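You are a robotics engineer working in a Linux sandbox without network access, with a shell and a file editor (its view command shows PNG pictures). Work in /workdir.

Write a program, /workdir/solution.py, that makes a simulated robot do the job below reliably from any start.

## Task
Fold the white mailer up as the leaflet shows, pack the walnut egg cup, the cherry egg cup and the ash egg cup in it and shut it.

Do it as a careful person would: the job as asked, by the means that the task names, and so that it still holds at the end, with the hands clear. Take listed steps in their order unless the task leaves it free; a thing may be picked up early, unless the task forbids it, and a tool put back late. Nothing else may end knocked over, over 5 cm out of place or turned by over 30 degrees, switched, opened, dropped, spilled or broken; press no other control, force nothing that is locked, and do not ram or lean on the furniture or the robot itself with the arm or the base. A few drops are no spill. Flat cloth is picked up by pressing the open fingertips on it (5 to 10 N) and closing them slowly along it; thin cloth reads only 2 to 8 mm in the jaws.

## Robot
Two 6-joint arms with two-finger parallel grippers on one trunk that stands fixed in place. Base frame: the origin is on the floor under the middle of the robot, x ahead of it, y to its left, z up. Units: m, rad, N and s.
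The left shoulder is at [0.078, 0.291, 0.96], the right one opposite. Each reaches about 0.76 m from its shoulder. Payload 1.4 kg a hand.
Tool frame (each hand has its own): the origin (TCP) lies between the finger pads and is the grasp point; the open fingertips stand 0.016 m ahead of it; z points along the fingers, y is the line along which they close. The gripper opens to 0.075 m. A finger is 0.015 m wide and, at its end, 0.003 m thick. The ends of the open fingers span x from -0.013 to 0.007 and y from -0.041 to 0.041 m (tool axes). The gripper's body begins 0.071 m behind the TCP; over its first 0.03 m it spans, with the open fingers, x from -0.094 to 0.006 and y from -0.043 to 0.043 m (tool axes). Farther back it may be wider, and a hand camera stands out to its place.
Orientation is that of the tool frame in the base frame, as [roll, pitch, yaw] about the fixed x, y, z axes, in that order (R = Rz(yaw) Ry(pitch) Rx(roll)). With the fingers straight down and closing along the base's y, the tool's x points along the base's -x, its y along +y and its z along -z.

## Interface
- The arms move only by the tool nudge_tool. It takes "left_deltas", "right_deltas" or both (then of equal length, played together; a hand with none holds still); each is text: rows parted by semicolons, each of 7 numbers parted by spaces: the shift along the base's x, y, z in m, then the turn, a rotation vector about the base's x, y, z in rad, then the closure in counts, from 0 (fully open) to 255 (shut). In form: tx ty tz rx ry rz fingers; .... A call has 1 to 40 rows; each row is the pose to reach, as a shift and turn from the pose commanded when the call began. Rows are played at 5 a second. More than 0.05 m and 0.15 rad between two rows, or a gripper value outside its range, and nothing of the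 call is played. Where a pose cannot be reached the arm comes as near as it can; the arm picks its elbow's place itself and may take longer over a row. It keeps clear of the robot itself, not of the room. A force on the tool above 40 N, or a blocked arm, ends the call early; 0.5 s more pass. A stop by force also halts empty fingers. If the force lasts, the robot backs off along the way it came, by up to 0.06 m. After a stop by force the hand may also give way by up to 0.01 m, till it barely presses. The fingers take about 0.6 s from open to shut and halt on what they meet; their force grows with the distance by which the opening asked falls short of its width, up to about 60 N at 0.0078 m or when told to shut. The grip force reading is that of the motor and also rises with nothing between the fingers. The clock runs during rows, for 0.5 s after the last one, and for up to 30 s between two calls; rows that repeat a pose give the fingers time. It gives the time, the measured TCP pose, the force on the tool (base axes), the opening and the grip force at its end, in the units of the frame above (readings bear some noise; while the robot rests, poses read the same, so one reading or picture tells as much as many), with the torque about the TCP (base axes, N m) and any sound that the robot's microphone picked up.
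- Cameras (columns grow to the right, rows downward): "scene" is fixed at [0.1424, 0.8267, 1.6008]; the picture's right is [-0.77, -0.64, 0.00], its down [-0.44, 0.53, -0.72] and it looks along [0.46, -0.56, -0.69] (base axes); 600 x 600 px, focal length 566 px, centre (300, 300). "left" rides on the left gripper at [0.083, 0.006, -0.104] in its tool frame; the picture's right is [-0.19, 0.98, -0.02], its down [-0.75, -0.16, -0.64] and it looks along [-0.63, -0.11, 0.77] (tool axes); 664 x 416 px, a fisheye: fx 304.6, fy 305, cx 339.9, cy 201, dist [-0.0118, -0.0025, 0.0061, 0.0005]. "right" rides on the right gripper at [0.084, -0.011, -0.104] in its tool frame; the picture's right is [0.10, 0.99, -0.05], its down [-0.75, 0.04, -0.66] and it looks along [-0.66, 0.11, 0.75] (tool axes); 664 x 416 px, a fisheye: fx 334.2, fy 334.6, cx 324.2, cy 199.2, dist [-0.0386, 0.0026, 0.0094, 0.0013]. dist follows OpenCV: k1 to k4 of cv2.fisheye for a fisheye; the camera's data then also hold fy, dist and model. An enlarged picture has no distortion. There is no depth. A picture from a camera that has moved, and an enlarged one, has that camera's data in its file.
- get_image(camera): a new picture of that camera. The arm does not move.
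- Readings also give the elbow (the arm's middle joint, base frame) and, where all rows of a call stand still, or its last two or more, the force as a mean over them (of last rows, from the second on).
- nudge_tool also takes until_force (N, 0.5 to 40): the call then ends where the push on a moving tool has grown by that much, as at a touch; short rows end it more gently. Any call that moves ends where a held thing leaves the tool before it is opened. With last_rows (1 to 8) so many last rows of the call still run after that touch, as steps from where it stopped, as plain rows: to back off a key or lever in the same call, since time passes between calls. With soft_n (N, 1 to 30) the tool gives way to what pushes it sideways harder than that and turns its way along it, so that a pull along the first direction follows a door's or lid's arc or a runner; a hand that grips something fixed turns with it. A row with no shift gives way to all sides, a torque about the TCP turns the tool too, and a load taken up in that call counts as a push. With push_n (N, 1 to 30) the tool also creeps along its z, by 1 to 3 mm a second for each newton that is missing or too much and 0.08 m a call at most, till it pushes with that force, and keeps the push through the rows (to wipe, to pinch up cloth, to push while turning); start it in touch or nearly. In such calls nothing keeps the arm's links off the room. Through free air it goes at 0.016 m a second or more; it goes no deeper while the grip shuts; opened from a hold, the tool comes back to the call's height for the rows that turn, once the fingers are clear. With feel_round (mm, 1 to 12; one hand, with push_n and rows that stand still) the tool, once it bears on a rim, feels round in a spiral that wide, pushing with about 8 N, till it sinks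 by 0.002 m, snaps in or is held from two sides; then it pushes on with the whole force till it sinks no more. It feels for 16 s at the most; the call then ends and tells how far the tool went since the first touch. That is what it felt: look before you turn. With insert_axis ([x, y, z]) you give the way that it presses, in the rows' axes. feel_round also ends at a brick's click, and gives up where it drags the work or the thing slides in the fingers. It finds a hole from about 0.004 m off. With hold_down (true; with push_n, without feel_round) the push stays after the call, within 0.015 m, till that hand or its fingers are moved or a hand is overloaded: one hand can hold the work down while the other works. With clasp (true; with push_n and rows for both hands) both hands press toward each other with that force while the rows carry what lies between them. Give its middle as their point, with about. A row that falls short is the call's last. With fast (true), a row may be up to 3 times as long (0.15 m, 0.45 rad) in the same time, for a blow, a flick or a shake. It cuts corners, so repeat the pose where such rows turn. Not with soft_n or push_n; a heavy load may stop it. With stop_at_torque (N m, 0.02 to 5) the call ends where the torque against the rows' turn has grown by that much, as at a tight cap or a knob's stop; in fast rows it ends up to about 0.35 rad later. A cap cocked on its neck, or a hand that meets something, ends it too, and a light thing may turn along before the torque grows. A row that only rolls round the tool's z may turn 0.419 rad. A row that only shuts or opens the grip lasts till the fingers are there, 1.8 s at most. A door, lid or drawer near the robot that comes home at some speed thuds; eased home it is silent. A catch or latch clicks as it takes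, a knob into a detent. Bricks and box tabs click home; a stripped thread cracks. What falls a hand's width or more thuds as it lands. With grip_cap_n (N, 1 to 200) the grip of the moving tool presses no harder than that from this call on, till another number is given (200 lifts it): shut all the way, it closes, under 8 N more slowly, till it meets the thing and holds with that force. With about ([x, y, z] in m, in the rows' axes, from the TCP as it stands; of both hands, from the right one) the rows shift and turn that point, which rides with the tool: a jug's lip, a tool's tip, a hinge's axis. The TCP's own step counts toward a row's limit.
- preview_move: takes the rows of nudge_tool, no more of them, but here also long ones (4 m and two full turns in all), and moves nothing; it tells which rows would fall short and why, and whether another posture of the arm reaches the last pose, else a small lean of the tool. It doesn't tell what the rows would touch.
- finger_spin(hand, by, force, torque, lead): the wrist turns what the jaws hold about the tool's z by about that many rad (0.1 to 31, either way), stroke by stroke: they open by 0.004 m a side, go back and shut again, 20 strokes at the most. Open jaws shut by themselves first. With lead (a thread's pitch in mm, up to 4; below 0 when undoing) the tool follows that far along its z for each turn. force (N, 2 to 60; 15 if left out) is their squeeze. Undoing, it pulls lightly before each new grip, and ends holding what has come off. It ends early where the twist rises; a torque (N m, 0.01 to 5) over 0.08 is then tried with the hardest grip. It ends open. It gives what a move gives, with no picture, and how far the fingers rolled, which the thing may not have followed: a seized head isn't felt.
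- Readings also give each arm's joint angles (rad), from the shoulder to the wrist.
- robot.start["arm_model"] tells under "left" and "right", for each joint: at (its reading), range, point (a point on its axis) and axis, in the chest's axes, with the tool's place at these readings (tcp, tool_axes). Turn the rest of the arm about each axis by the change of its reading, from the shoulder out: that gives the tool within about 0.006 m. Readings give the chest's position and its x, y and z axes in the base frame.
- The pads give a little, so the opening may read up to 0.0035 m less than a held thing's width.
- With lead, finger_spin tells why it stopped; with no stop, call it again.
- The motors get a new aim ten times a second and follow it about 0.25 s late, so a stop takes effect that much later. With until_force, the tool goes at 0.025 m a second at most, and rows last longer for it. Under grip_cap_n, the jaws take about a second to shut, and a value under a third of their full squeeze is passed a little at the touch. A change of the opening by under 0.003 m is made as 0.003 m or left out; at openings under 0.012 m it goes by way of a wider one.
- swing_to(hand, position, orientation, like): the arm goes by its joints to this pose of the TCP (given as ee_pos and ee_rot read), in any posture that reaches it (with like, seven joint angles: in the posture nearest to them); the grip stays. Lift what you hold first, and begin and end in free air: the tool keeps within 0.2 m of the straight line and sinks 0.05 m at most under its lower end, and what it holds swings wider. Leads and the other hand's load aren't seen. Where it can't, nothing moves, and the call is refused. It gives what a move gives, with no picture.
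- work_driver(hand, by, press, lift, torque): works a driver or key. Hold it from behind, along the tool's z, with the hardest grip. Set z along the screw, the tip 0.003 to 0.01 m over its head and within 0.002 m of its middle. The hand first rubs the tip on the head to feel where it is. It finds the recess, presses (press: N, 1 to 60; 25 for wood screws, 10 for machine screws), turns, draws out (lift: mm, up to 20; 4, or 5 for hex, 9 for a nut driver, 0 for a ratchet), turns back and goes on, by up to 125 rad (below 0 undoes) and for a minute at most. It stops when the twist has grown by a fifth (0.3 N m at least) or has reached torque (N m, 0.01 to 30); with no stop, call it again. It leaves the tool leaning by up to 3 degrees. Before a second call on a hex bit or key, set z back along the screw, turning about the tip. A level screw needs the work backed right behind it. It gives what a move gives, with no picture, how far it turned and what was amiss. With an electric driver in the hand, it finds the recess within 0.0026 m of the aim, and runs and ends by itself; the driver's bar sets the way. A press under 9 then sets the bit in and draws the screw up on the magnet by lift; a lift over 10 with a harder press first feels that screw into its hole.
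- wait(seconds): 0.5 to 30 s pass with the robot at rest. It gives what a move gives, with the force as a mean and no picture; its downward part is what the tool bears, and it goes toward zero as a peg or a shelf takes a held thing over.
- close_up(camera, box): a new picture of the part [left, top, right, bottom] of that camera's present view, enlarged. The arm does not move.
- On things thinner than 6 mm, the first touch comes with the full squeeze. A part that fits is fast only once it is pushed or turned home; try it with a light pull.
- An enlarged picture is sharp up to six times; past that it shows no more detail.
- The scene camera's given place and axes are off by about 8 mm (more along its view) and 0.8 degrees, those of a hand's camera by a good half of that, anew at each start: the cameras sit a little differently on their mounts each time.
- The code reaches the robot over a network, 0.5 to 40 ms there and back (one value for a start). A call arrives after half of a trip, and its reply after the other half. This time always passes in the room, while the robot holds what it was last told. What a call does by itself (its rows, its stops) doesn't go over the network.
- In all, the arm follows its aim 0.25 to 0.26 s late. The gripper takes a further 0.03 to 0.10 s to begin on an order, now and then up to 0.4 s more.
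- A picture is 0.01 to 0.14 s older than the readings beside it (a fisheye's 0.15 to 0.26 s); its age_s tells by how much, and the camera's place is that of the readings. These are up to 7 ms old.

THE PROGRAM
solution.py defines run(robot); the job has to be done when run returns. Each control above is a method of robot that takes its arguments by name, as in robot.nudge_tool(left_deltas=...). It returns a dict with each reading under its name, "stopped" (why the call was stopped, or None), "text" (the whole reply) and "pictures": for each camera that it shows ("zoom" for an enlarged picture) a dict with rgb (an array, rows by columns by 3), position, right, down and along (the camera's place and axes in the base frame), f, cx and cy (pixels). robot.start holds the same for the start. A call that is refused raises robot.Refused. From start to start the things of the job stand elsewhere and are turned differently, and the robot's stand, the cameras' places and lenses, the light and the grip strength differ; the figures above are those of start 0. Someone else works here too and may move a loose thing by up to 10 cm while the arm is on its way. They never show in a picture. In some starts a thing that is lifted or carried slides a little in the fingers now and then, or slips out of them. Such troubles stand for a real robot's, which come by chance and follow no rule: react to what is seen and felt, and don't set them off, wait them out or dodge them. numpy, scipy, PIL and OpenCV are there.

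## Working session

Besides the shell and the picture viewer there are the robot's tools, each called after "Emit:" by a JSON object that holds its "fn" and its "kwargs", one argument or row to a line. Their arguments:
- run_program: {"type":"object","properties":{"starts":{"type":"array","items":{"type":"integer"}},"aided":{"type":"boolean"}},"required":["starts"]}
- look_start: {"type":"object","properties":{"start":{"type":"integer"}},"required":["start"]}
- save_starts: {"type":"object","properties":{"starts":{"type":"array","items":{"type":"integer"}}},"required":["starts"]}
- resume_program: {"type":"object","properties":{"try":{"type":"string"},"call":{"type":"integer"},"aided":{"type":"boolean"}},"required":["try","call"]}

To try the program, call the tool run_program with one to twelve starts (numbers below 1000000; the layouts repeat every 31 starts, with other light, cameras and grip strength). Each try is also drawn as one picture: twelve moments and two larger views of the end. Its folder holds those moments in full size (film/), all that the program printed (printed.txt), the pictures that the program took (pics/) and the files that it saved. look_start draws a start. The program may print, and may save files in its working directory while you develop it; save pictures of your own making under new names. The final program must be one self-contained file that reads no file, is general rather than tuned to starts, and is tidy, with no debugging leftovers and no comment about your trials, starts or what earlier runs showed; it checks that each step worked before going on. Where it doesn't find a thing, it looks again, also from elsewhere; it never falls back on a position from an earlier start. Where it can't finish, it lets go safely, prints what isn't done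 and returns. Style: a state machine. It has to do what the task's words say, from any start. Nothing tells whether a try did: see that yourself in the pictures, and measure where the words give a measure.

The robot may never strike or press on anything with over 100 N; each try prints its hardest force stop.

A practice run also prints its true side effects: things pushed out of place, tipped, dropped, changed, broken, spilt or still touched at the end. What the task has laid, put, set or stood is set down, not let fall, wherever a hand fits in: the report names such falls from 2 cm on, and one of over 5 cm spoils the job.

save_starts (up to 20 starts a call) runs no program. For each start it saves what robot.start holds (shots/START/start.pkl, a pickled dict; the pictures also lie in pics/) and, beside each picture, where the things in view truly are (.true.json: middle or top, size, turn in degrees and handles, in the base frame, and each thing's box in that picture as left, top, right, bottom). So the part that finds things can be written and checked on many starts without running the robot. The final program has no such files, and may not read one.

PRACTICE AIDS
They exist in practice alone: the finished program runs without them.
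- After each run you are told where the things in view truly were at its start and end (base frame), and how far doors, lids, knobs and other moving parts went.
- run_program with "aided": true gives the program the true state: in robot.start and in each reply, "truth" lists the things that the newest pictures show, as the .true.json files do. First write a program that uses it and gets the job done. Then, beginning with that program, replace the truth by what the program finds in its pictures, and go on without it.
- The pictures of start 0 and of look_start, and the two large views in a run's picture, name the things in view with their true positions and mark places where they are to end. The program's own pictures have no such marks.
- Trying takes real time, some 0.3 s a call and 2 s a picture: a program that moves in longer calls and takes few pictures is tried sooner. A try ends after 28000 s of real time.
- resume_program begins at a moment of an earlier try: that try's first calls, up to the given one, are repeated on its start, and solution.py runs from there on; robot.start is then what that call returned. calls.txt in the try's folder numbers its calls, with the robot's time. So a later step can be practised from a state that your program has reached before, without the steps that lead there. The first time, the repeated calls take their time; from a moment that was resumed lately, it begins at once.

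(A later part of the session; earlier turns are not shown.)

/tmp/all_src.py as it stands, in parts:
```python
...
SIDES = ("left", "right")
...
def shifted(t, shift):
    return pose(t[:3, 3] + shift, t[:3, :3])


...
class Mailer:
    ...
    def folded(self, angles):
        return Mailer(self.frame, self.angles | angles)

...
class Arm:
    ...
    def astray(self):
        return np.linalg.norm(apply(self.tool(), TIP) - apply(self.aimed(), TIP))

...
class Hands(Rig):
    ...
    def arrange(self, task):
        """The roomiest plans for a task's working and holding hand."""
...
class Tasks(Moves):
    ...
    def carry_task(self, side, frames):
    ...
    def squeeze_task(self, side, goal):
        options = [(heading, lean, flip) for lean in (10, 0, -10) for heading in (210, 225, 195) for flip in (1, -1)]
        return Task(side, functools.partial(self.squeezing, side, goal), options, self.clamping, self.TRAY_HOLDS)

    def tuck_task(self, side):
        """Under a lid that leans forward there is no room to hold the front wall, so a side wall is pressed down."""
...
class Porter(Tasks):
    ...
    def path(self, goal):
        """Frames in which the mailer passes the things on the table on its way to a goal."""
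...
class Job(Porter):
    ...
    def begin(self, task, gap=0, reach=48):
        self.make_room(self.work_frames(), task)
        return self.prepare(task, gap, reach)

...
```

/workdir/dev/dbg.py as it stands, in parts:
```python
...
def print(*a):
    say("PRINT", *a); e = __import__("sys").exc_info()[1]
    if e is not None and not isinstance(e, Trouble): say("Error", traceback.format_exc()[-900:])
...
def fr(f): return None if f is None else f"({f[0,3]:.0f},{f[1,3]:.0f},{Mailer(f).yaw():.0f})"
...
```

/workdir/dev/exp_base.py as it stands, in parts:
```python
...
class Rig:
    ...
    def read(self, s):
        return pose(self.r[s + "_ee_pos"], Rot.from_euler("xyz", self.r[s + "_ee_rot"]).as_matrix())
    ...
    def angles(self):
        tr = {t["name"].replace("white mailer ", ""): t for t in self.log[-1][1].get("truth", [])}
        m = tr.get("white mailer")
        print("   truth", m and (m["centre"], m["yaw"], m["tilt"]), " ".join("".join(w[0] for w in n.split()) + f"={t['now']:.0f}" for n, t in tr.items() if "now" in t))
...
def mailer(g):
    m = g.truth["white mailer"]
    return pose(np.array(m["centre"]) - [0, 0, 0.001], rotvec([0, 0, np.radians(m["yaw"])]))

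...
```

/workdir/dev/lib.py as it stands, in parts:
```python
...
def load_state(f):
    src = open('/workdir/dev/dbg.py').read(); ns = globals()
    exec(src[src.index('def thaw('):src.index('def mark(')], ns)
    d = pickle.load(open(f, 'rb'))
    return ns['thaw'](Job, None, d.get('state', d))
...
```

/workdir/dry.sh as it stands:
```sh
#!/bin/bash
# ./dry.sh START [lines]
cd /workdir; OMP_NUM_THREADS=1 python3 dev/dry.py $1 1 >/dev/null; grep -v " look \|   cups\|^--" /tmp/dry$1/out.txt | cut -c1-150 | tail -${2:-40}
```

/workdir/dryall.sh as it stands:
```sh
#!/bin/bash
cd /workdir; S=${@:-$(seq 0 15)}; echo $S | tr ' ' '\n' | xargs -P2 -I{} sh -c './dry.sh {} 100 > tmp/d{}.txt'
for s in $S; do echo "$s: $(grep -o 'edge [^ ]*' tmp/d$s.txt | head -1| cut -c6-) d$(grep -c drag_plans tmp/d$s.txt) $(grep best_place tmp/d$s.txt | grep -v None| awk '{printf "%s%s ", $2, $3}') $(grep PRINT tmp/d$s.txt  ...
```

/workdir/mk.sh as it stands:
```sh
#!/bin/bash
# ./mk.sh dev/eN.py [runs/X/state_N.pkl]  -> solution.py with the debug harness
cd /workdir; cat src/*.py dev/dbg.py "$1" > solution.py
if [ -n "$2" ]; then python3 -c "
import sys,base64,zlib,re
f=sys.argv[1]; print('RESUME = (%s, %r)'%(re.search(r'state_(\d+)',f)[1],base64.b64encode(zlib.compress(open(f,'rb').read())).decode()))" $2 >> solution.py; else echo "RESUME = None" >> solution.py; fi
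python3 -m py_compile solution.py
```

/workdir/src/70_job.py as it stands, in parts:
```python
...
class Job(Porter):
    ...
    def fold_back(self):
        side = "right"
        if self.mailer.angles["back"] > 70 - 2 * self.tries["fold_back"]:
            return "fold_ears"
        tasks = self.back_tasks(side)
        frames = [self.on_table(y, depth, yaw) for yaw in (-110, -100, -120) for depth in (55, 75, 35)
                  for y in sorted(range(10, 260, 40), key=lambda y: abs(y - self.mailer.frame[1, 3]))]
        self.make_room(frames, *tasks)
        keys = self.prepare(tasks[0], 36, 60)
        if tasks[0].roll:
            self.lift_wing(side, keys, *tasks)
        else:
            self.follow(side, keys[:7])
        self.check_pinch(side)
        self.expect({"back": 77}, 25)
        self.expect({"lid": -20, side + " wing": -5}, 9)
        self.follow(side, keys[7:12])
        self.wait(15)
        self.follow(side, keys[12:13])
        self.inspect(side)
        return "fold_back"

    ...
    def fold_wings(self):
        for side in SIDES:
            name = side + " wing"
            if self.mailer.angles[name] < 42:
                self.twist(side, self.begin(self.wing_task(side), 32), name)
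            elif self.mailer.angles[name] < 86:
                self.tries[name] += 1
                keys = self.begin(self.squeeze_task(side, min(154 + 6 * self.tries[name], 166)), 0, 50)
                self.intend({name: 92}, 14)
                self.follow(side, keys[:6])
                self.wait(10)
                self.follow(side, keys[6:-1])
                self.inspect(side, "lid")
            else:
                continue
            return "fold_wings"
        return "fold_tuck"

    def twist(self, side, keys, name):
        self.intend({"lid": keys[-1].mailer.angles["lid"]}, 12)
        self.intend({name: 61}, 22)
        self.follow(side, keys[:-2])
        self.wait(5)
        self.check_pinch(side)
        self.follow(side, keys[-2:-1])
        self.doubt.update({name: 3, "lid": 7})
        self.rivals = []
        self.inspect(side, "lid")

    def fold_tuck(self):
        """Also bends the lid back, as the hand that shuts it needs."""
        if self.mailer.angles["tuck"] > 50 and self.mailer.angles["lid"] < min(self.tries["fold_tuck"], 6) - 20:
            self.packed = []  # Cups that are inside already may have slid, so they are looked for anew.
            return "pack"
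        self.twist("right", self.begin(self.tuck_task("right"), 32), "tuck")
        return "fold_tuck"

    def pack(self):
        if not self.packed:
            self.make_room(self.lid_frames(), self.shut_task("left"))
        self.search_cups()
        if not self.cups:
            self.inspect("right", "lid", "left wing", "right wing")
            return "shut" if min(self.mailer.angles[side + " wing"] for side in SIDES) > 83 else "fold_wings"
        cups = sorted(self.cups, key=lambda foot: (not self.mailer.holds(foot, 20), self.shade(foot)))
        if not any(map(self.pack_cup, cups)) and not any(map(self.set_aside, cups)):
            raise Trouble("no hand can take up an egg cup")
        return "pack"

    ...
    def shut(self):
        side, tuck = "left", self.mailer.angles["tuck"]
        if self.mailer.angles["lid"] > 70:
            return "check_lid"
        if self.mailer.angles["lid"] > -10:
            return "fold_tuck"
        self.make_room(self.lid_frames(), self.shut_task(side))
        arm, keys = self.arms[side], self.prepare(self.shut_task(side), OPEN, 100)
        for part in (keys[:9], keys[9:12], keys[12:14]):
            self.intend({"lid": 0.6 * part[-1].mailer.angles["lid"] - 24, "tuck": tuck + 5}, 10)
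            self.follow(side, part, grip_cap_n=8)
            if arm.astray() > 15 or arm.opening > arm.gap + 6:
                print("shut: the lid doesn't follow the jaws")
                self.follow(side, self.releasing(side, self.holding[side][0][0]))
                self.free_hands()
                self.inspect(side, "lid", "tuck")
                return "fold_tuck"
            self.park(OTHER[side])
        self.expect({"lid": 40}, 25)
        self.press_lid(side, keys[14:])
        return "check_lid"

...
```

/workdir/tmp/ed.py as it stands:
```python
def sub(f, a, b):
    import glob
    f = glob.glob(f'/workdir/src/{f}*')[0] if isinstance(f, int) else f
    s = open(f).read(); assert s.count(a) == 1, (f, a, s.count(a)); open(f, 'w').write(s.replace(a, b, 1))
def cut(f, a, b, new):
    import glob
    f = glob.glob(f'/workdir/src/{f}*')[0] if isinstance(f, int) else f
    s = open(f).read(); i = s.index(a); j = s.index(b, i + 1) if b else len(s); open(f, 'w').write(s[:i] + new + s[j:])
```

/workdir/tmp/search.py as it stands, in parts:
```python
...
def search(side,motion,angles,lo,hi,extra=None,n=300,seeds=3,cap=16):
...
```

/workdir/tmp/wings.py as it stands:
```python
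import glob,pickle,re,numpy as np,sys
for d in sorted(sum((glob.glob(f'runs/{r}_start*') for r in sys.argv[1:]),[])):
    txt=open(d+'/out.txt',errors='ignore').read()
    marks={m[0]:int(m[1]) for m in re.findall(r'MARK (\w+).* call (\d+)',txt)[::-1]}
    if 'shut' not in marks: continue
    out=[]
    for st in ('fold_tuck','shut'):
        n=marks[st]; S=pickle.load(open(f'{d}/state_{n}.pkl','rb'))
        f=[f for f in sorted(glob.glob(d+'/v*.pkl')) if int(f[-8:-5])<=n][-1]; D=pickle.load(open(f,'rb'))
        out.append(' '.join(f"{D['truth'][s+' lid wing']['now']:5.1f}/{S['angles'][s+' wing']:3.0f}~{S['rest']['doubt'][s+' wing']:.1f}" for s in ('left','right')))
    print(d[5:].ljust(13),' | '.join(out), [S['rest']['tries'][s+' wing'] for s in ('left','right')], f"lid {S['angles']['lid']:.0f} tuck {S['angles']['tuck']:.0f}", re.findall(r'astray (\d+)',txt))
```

```bash
cd /workdir && cat > tmp/r1.py <<'EOF'
exec(open('/workdir/dev/lib.py').read())
import time
def shut_state(d):
    t = open(d + '/out.txt', errors='ignore').read()
    m = re.search(r'MARK shut .*?call (\d+)', t)
    return m and f'{d}/state_{m[1]}.pkl'
for d in sorted(glob.glob('runs/082_*') + glob.glob('runs/099_*')):
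    f = shut_state(d)
    if not f or not os.path.exists(f): continue
    g = load_state(f); base = g.mailer; out = []
    for lid, tuck in ((10, 70), (20, 70), (30, 72)):
        g.mailer = base.folded({"lid": lid, "tuck": tuck})
        r = [g.arrange(g.tuck_task(s)).margin for s in ("right", "left")]
        c = [g.arrange(g.carry_task(s, [shifted(base.frame, -15 * X)])).margin for s in ("right", "left")]
        w = [g.arrange(g.squeeze_task(s, 166)).margin for s in ("right", "left")]
        out.append(f"lid{lid}: tuck {r[0]:.0f},{r[1]:.0f} carry {c[0]:.0f},{c[1]:.0f} wing {w[0]:.0f},{w[1]:.0f}")
    print(d[5:], fr(base.frame), " | ".join(out), flush=True)
EOF
OMP_NUM_THREADS=1 timeout 550 python3 tmp/r1.py; python3 tmp/wings.py 082 093 099 2>&1 | cut -c1-150 | head -40
```

```text
082_start100 (379,116,-90) lid10: tuck 7,7 carry 5,0 wing 1,-1 | lid20: tuck 7,7 carry -99,-99 wing -99,-99 | lid30: tuck 3,-1 carry -99,-99 wing -99,-99
082_start101 (476,-2,-62) lid10: tuck -99,7 carry -2,5 wing -99,-2 | lid20: tuck -99,7 carry -99,-99 wing -99,-99 | lid30: tuck -99,3 carry -99,-99 wing -99,-99
082_start105 (471,0,-62) lid10: tuck 7,7 carry -2,5 wing -99,-2 | lid20: tuck 7,7 carry -99,-99 wing -99,-99 | lid30: tuck 3,2 carry -99,-99 wing -99,-99
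082_start106 (400,-0,-61) lid10: tuck 3,7 carry -99,5 wing -1,1 | lid20: tuck 3,7 carry -99,-99 wing -99,-99 | lid30: tuck -2,4 carry -99,-99 wing -99,-99
082_start107 (413,-0,-62) lid10: tuck 6,7 carry -3,5 wing 1,1 | lid20: tuck 6,7 carry -99,-99 wing -99,-99 | lid30: tuck 2,3 carry -99,-99 wing -99,-99
082_start93 (489,-4,-60) lid10: tuck -99,7 carry 5,5 wing -99,-2 | lid20: tuck -99,7 carry -99,-99 wing -99,-99 | lid30: tuck -99,6 carry -99,-99 wing -99,-99
082_start94 (460,1,-62) lid10: tuck 7,7 carry -2,5 wing -1,0 | lid20: tuck 7,7 carry -99,-99 wing -99,-99 | lid30: tuck 2,3 carry -99,-99 wing -99,-99
082_start95 (465,-2,-62) lid10: tuck 7,7 carry -1,5 wing -99,-2 | lid20: tuck 7,7 carry -99,-99 wing -99,-99 | lid30: tuck 3,3 carry -99,-99 wing -99,-99
082_start96 (454,-10,-64) lid10: tuck 7,7 carry -3,5 wing 1,1 | lid20: tuck 7,7 carry -99,-99 wing -99,-99 | lid30: tuck 3,3 carry -99,-99 wing -99,-99
082_start97 (427,-1,-62) lid10: tuck 6,7 carry -99,5 wing 1,0 | lid20: tuck 6,7 carry -99,-99 wing -99,-99 | lid30: tuck 3,3 carry -99,-99 wing -99,-99
082_start98 (424,1,-61) lid10: tuck 6,7 carry -3,5 wing 1,-2 | lid20: tuck 6,7 carry -99,-99 wing -99,-99 | lid30: tuck 2,3 carry -99,-99 wing -99,-99
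082_start99 (426,1,-62) lid10: tuck 7,7 carry -99,5 wing 0,0 | lid20: tuck 7,7 carry -99,-99 wing -99,-99 | lid30: tuck 3,3 carry -99,-99 wing -99,-99
099_start136 (478,4,-59) lid10: tuck -99,7 carry 3,5 wing -99,-2 | lid20: tuck -99,7 carry -99,-99 wing -99,-99 | lid30: tuck -99,2 carry -99,-99 wing -99,-99
099_start34 (457,7,-58) lid10: tuck 7,7 carry 2,5 wing -99,-2 | lid20: tuck 7,7 carry -99,-99 wing -99,-99 | lid30: tuck 3,2 carry -99,-99 wing -99,-99
099_start37 (427,1,-61) lid10: tuck 7,7 carry -1,5 wing 2,-2 | lid20: tuck 7,7 carry -99,-99 wing -99,-99 | lid30: tuck 5,2 carry -99,-99 wing -99,-99
099_start39 (486,2,-60) lid10: tuck -99,7 carry 0,5 wing -99,-2 | lid20: tuck -99,7 carry -99,-99 wing -99,-99 | lid30: tuck -99,3 carry -99,-99 wing -99,-99
099_start40 (467,3,-59) lid10: tuck 7,7 carry 3,5 wing -99,-2 | lid20: tuck 7,7 carry -99,-99 wing -99,-99 | lid30: tuck 5,3 carry -99,-99 wing -99,-99
099_start44 (398,-2,-61) lid10: tuck 3,7 carry -99,5 wing 2,-0 | lid20: tuck 3,7 carry -99,-99 wing -99,-99 | lid30: tuck 2,2 carry -99,-99 wing -99,-99
099_start51 (453,2,-58) lid10: tuck 7,7 carry 2,5 wing -99,-2 | lid20: tuck 7,7 carry -99,-99 wing -99,-99 | lid30: tuck 2,3 carry -99,-99 wing -99,-99
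099_start67 (425,6,-58) lid10: tuck 6,7 carry -1,5 wing 1,-2 | lid20: tuck 6,7 carry -99,-99 wing -99,-99 | lid30: tuck 3,3 carry -99,-99 wing -99,-99
099_start69 (407,1,-62) lid10: tuck 6,7 carry -3,5 wing 1,0 | lid20: tuck 6,7 carry -99,-99 wing -99,-99 | lid30: tuck 2,3 carry -99,-99 wing -99,-99
099_start72 (422,1,-58) lid10: tuck 6,7 carry -99,5 wing 1,-2 | lid20: tuck 6,7 carry -99,-99 wing -99,-99 | lid30: tuck 3,2 carry -99,-99 wing -99,-99
099_start77 (482,3,-61) lid10: tuck 7,7 carry 0,5 wing -99,-2 | lid20: tuck 7,7 carry -99,-99 wing -99,-99 | lid30: tuck 3,-1 carry -99,-99 wing -99,-99
099_start79 (484,3,-59) lid10: tuck -99,7 carry 3,5 wing -99,-2 | lid20: tuck -99,7 carry -99,-99 wing -99,-99 | lid30: tuck -99,3 carry -99,-99 wing -99,-99
082_start100   94.3/ 96~2.1  87.0/ 87~0.4 |  94.3/ 97~1.0  87.0/ 88~0.4 [1, 1] lid -30 tuck 63 ['4', '10', '11']
082_start101   94.5/ 92~1.3  95.1/ 97~0.4 |  94.4/ 96~1.0  95.0/ 96~0.7 [1, 1] lid -29 tuck 59 ['1', '6', '7']
082_start105   92.6/ 94~1.3  95.3/ 95~0.4 |  92.6/ 95~0.8  95.3/ 94~0.4 [1, 1] lid -30 tuck 59 ['2', '5', '7']
082_start106   95.2/ 94~1.4  96.0/ 98~0.6 |  95.1/ 93~3.5  95.9/ 99~0.4 [1, 1] lid -28 tuck 58 ['3', '7', '33']
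082_start107   95.9/ 95~1.0  95.5/ 98~0.5 |  94.0/ 96~0.9  95.1/ 98~0.5 [1, 1] lid -28 tuck 56 ['4', '9', '8']
082_start93    94.9/ 93~1.0  98.2/ 96~0.6 |  94.9/ 95~0.9  98.1/101~0.6 [1, 2] lid -26 tuck 58 ['4', '8', '9']
082_start94    92.0/ 94~1.0  92.4/ 94~0.5 |  91.9/ 92~1.1  92.3/ 95~0.4 [1, 1] lid -28 tuck 58 ['5', '10', '7']
082_start95    95.1/ 93~1.3  95.0/ 97~0.5 |  95.1/ 96~1.1  94.9/ 96~0.6 [1, 1] lid -29 tuck 62 ['5', '8', '8']
082_start96    97.5/ 99~1.0  96.3/ 98~0.5 |  97.4/ 98~0.7  96.2/ 98~0.4 [1, 1] lid -28 tuck 60 ['3', '7', '7']
082_start97    95.6/ 94~1.1  95.7/ 94~0.6 |  95.5/ 98~0.7  95.6/ 95~0.4 [1, 1] lid -29 tuck 58 ['3', '7', '7']
082_start98    95.9/ 94~1.2  94.3/ 96~0.5 |  95.8/ 96~1.0  94.3/ 97~0.4 [1, 1] lid -29 tuck 60 ['2', '7', '5']
082_start99    95.7/ 96~1.6  95.2/ 94~0.4 |  95.6/ 96~0.8  95.1/ 95~0.7 [1, 1] lid -29 tuck 63 ['3', '7', '7']
093_start104   94.4/ 91~2.4  97.7/ 99~0.4 |  94.3/ 94~0.4  97.7/ 99~0.7 [1, 1] lid -30 tuck 56 ['3', '7', '6']
093_start32    89.9/ 91~1.2  89.6/ 91~0.5 |  89.9/ 93~1.0  89.6/ 91~0.4 [1, 1] lid -26 tuck 61 ['6', '7', '9']
093_start47    95.4/ 93~2.6  97.8/ 98~0.4 |  95.3/ 96~1.1  97.8/100~0.5 [1, 1] lid -29 tuck 59 ['1', '6', '7']
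093_start48    88.5/ 87~4.3  95.4/ 98~0.5 |  88.5/ 89~0.7  95.4/ 96~0.4 [1, 1] lid -27 tuck 59 ['3', '6', '9']
093_start49    96.0/ 93~2.1  96.4/ 98~0.6 |  95.9/ 95~0.7  96.3/ 99~0.4 [1, 1] lid -28 tuck 57 ['2', '8', '7']
093_start50    94.5/ 95~1.3  93.6/ 92~0.4 |  94.5/ 95~0.8  93.5/ 94~0.5 [1, 1] lid -29 tuck 63 ['4', '10', '10']
093_start52    94.3/ 97~2.2  94.3/ 97~0.5 |  94.3/ 96~1.0  94.3/ 96~0.5 [1, 1] lid -30 tuck 60 ['4', '7', '8']
093_start53    94.3/ 93~0.9  94.0/ 96~0.4 |  87.6/ 91~1.7  93.9/ 95~0.4 [1, 1] lid -26 tuck 57 ['3', '9', '11']
093_start54    95.1/ 92~0.9  93.9/ 96~0.4 |  95.0/ 98~0.8  93.8/ 96~0.5 [1, 1] lid -28 tuck 57 ['3', '6', '8']
099_start136   90.0/ 90~1.7  95.9/ 95~0.5 |  89.9/ 91~0.9  95.8/ 93~2.6 [1, 1] lid -29 tuck 56 ['4', '7', '8']
099_start34    94.6/ 95~0.9  94.3/ 96~0.5 |  94.6/ 95~0.9  94.2/ 93~0.8 [1, 1] lid -28 tuck 57 ['5', '9', '9']
099_start37    96.8/ 96~0.9  93.6/ 95~0.4 |  96.8/100~0.8  93.6/ 95~0.5 [1, 1] lid -29 tuck 58 ['3', '9', '8']
099_start39    95.9/ 96~1.1  94.9/ 96~0.6 |  95.9/ 96~0.4  94.8/ 95~0.6 [1, 1] lid -30 tuck 58 ['3', '8', '8']
099_start40    98.3/100~2.1  94.3/ 96~0.4 |  98.2/100~0.6  94.3/ 96~0.3 [2, 1] lid -28 tuck 56 ['8', '12', '12']
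099_start44    95.7/ 93~1.0  93.6/ 96~0.4 |  95.6/100~0.9  93.5/ 93~0.4 [1, 1] lid -31 tuck 58 ['3', '7', '7']
099_start51    94.2/ 94~1.0  93.8/ 96~0.5 |  94.2/ 93~0.9  93.7/ 96~0.4 [1, 1] lid -28 tuck 56 ['6', '11', '12']
099_start67    95.5/ 93~1.3  94.8/ 97~0.7 |  95.5/ 97~0.7  94.7/ 97~0.4 [1, 1] lid -29 tuck 58 ['3', '6', '6']
099_start69   100.4/ 98~0.9  94.2/ 96~0.5 |  97.3/ 97~0.7  94.1/ 96~0.4 [2, 1] lid -30 tuck 57 ['7', '14', '15']
099_start72    94.5/ 93~1.0  94.9/ 98~0.5 |  94.5/ 97~1.0  94.8/ 94~0.4 [1, 1] lid -28 tuck 61 ['2', '9', '8']
099_start77    95.2/ 94~1.0  88.5/ 91~0.5 |  95.2/ 97~0.9  88.4/ 88~0.4 [1, 1] lid -30 tuck 56 ['3', '10', '8']
099_start79    95.4/ 96~1.0  94.3/ 97~0.5 |  95.4/ 93~1.0  94.3/ 97~0.6 [1, 1] lid -26 tuck 58 ['2', '5', '8']
```

```bash
cd /workdir && cat > tmp/e1.py <<'EOF'
exec(open('/workdir/tmp/ed.py').read())
sub(70, '''            elif self.mailer.angles[name] < 86:
''', '''            elif self.splay(side) > 0:
''')
sub(70, '''    def twist(self, side, keys, name):
''', '''    def splay(self, side):
        """How far a wing stands out too far to enter the box; the more often it was squeezed, the less is asked."""
        return 93 - 2.5 * self.tries[side + " wing"] - self.mailer.angles[side + " wing"]

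    def twist(self, side, keys, name):
''')
sub(70, '''return "shut" if min(self.mailer.angles[side + " wing"] for side in SIDES) > 83 else "fold_wings"''',
        '''return "fold_wings" if max(map(self.splay, SIDES)) > 1.5 else "shut"''')
sub(70, '''        self.twist("right", self.begin(self.tuck_task("right"), 32), "tuck")
''', '''        side = "right"
        if self.tries["shut"]:
            side = max(SIDES[::-1], key=lambda side: min(self.arrange(self.tuck_task(side)).margin, 2))
        self.twist(side, self.begin(self.tuck_task(side), 32), "tuck")
''')
sub(70, "if arm.astray() > 15 or", "if arm.astray() > 18 or")
EOF
python3 tmp/e1.py && ./mk.sh dev/full.py && ./dryall.sh 3 12 2>&1 | tail -5 | cut -c1-300
```

```text
3: 328,7.4 d0 13(342,170,-110) 12(424,40,-90) 8(455,0,-62)    416
12: 255,-1.7 d1 5(349,200,-92) 13(315,170,-110) 12(356,40,-90) 4(401,40,-62)    435
```

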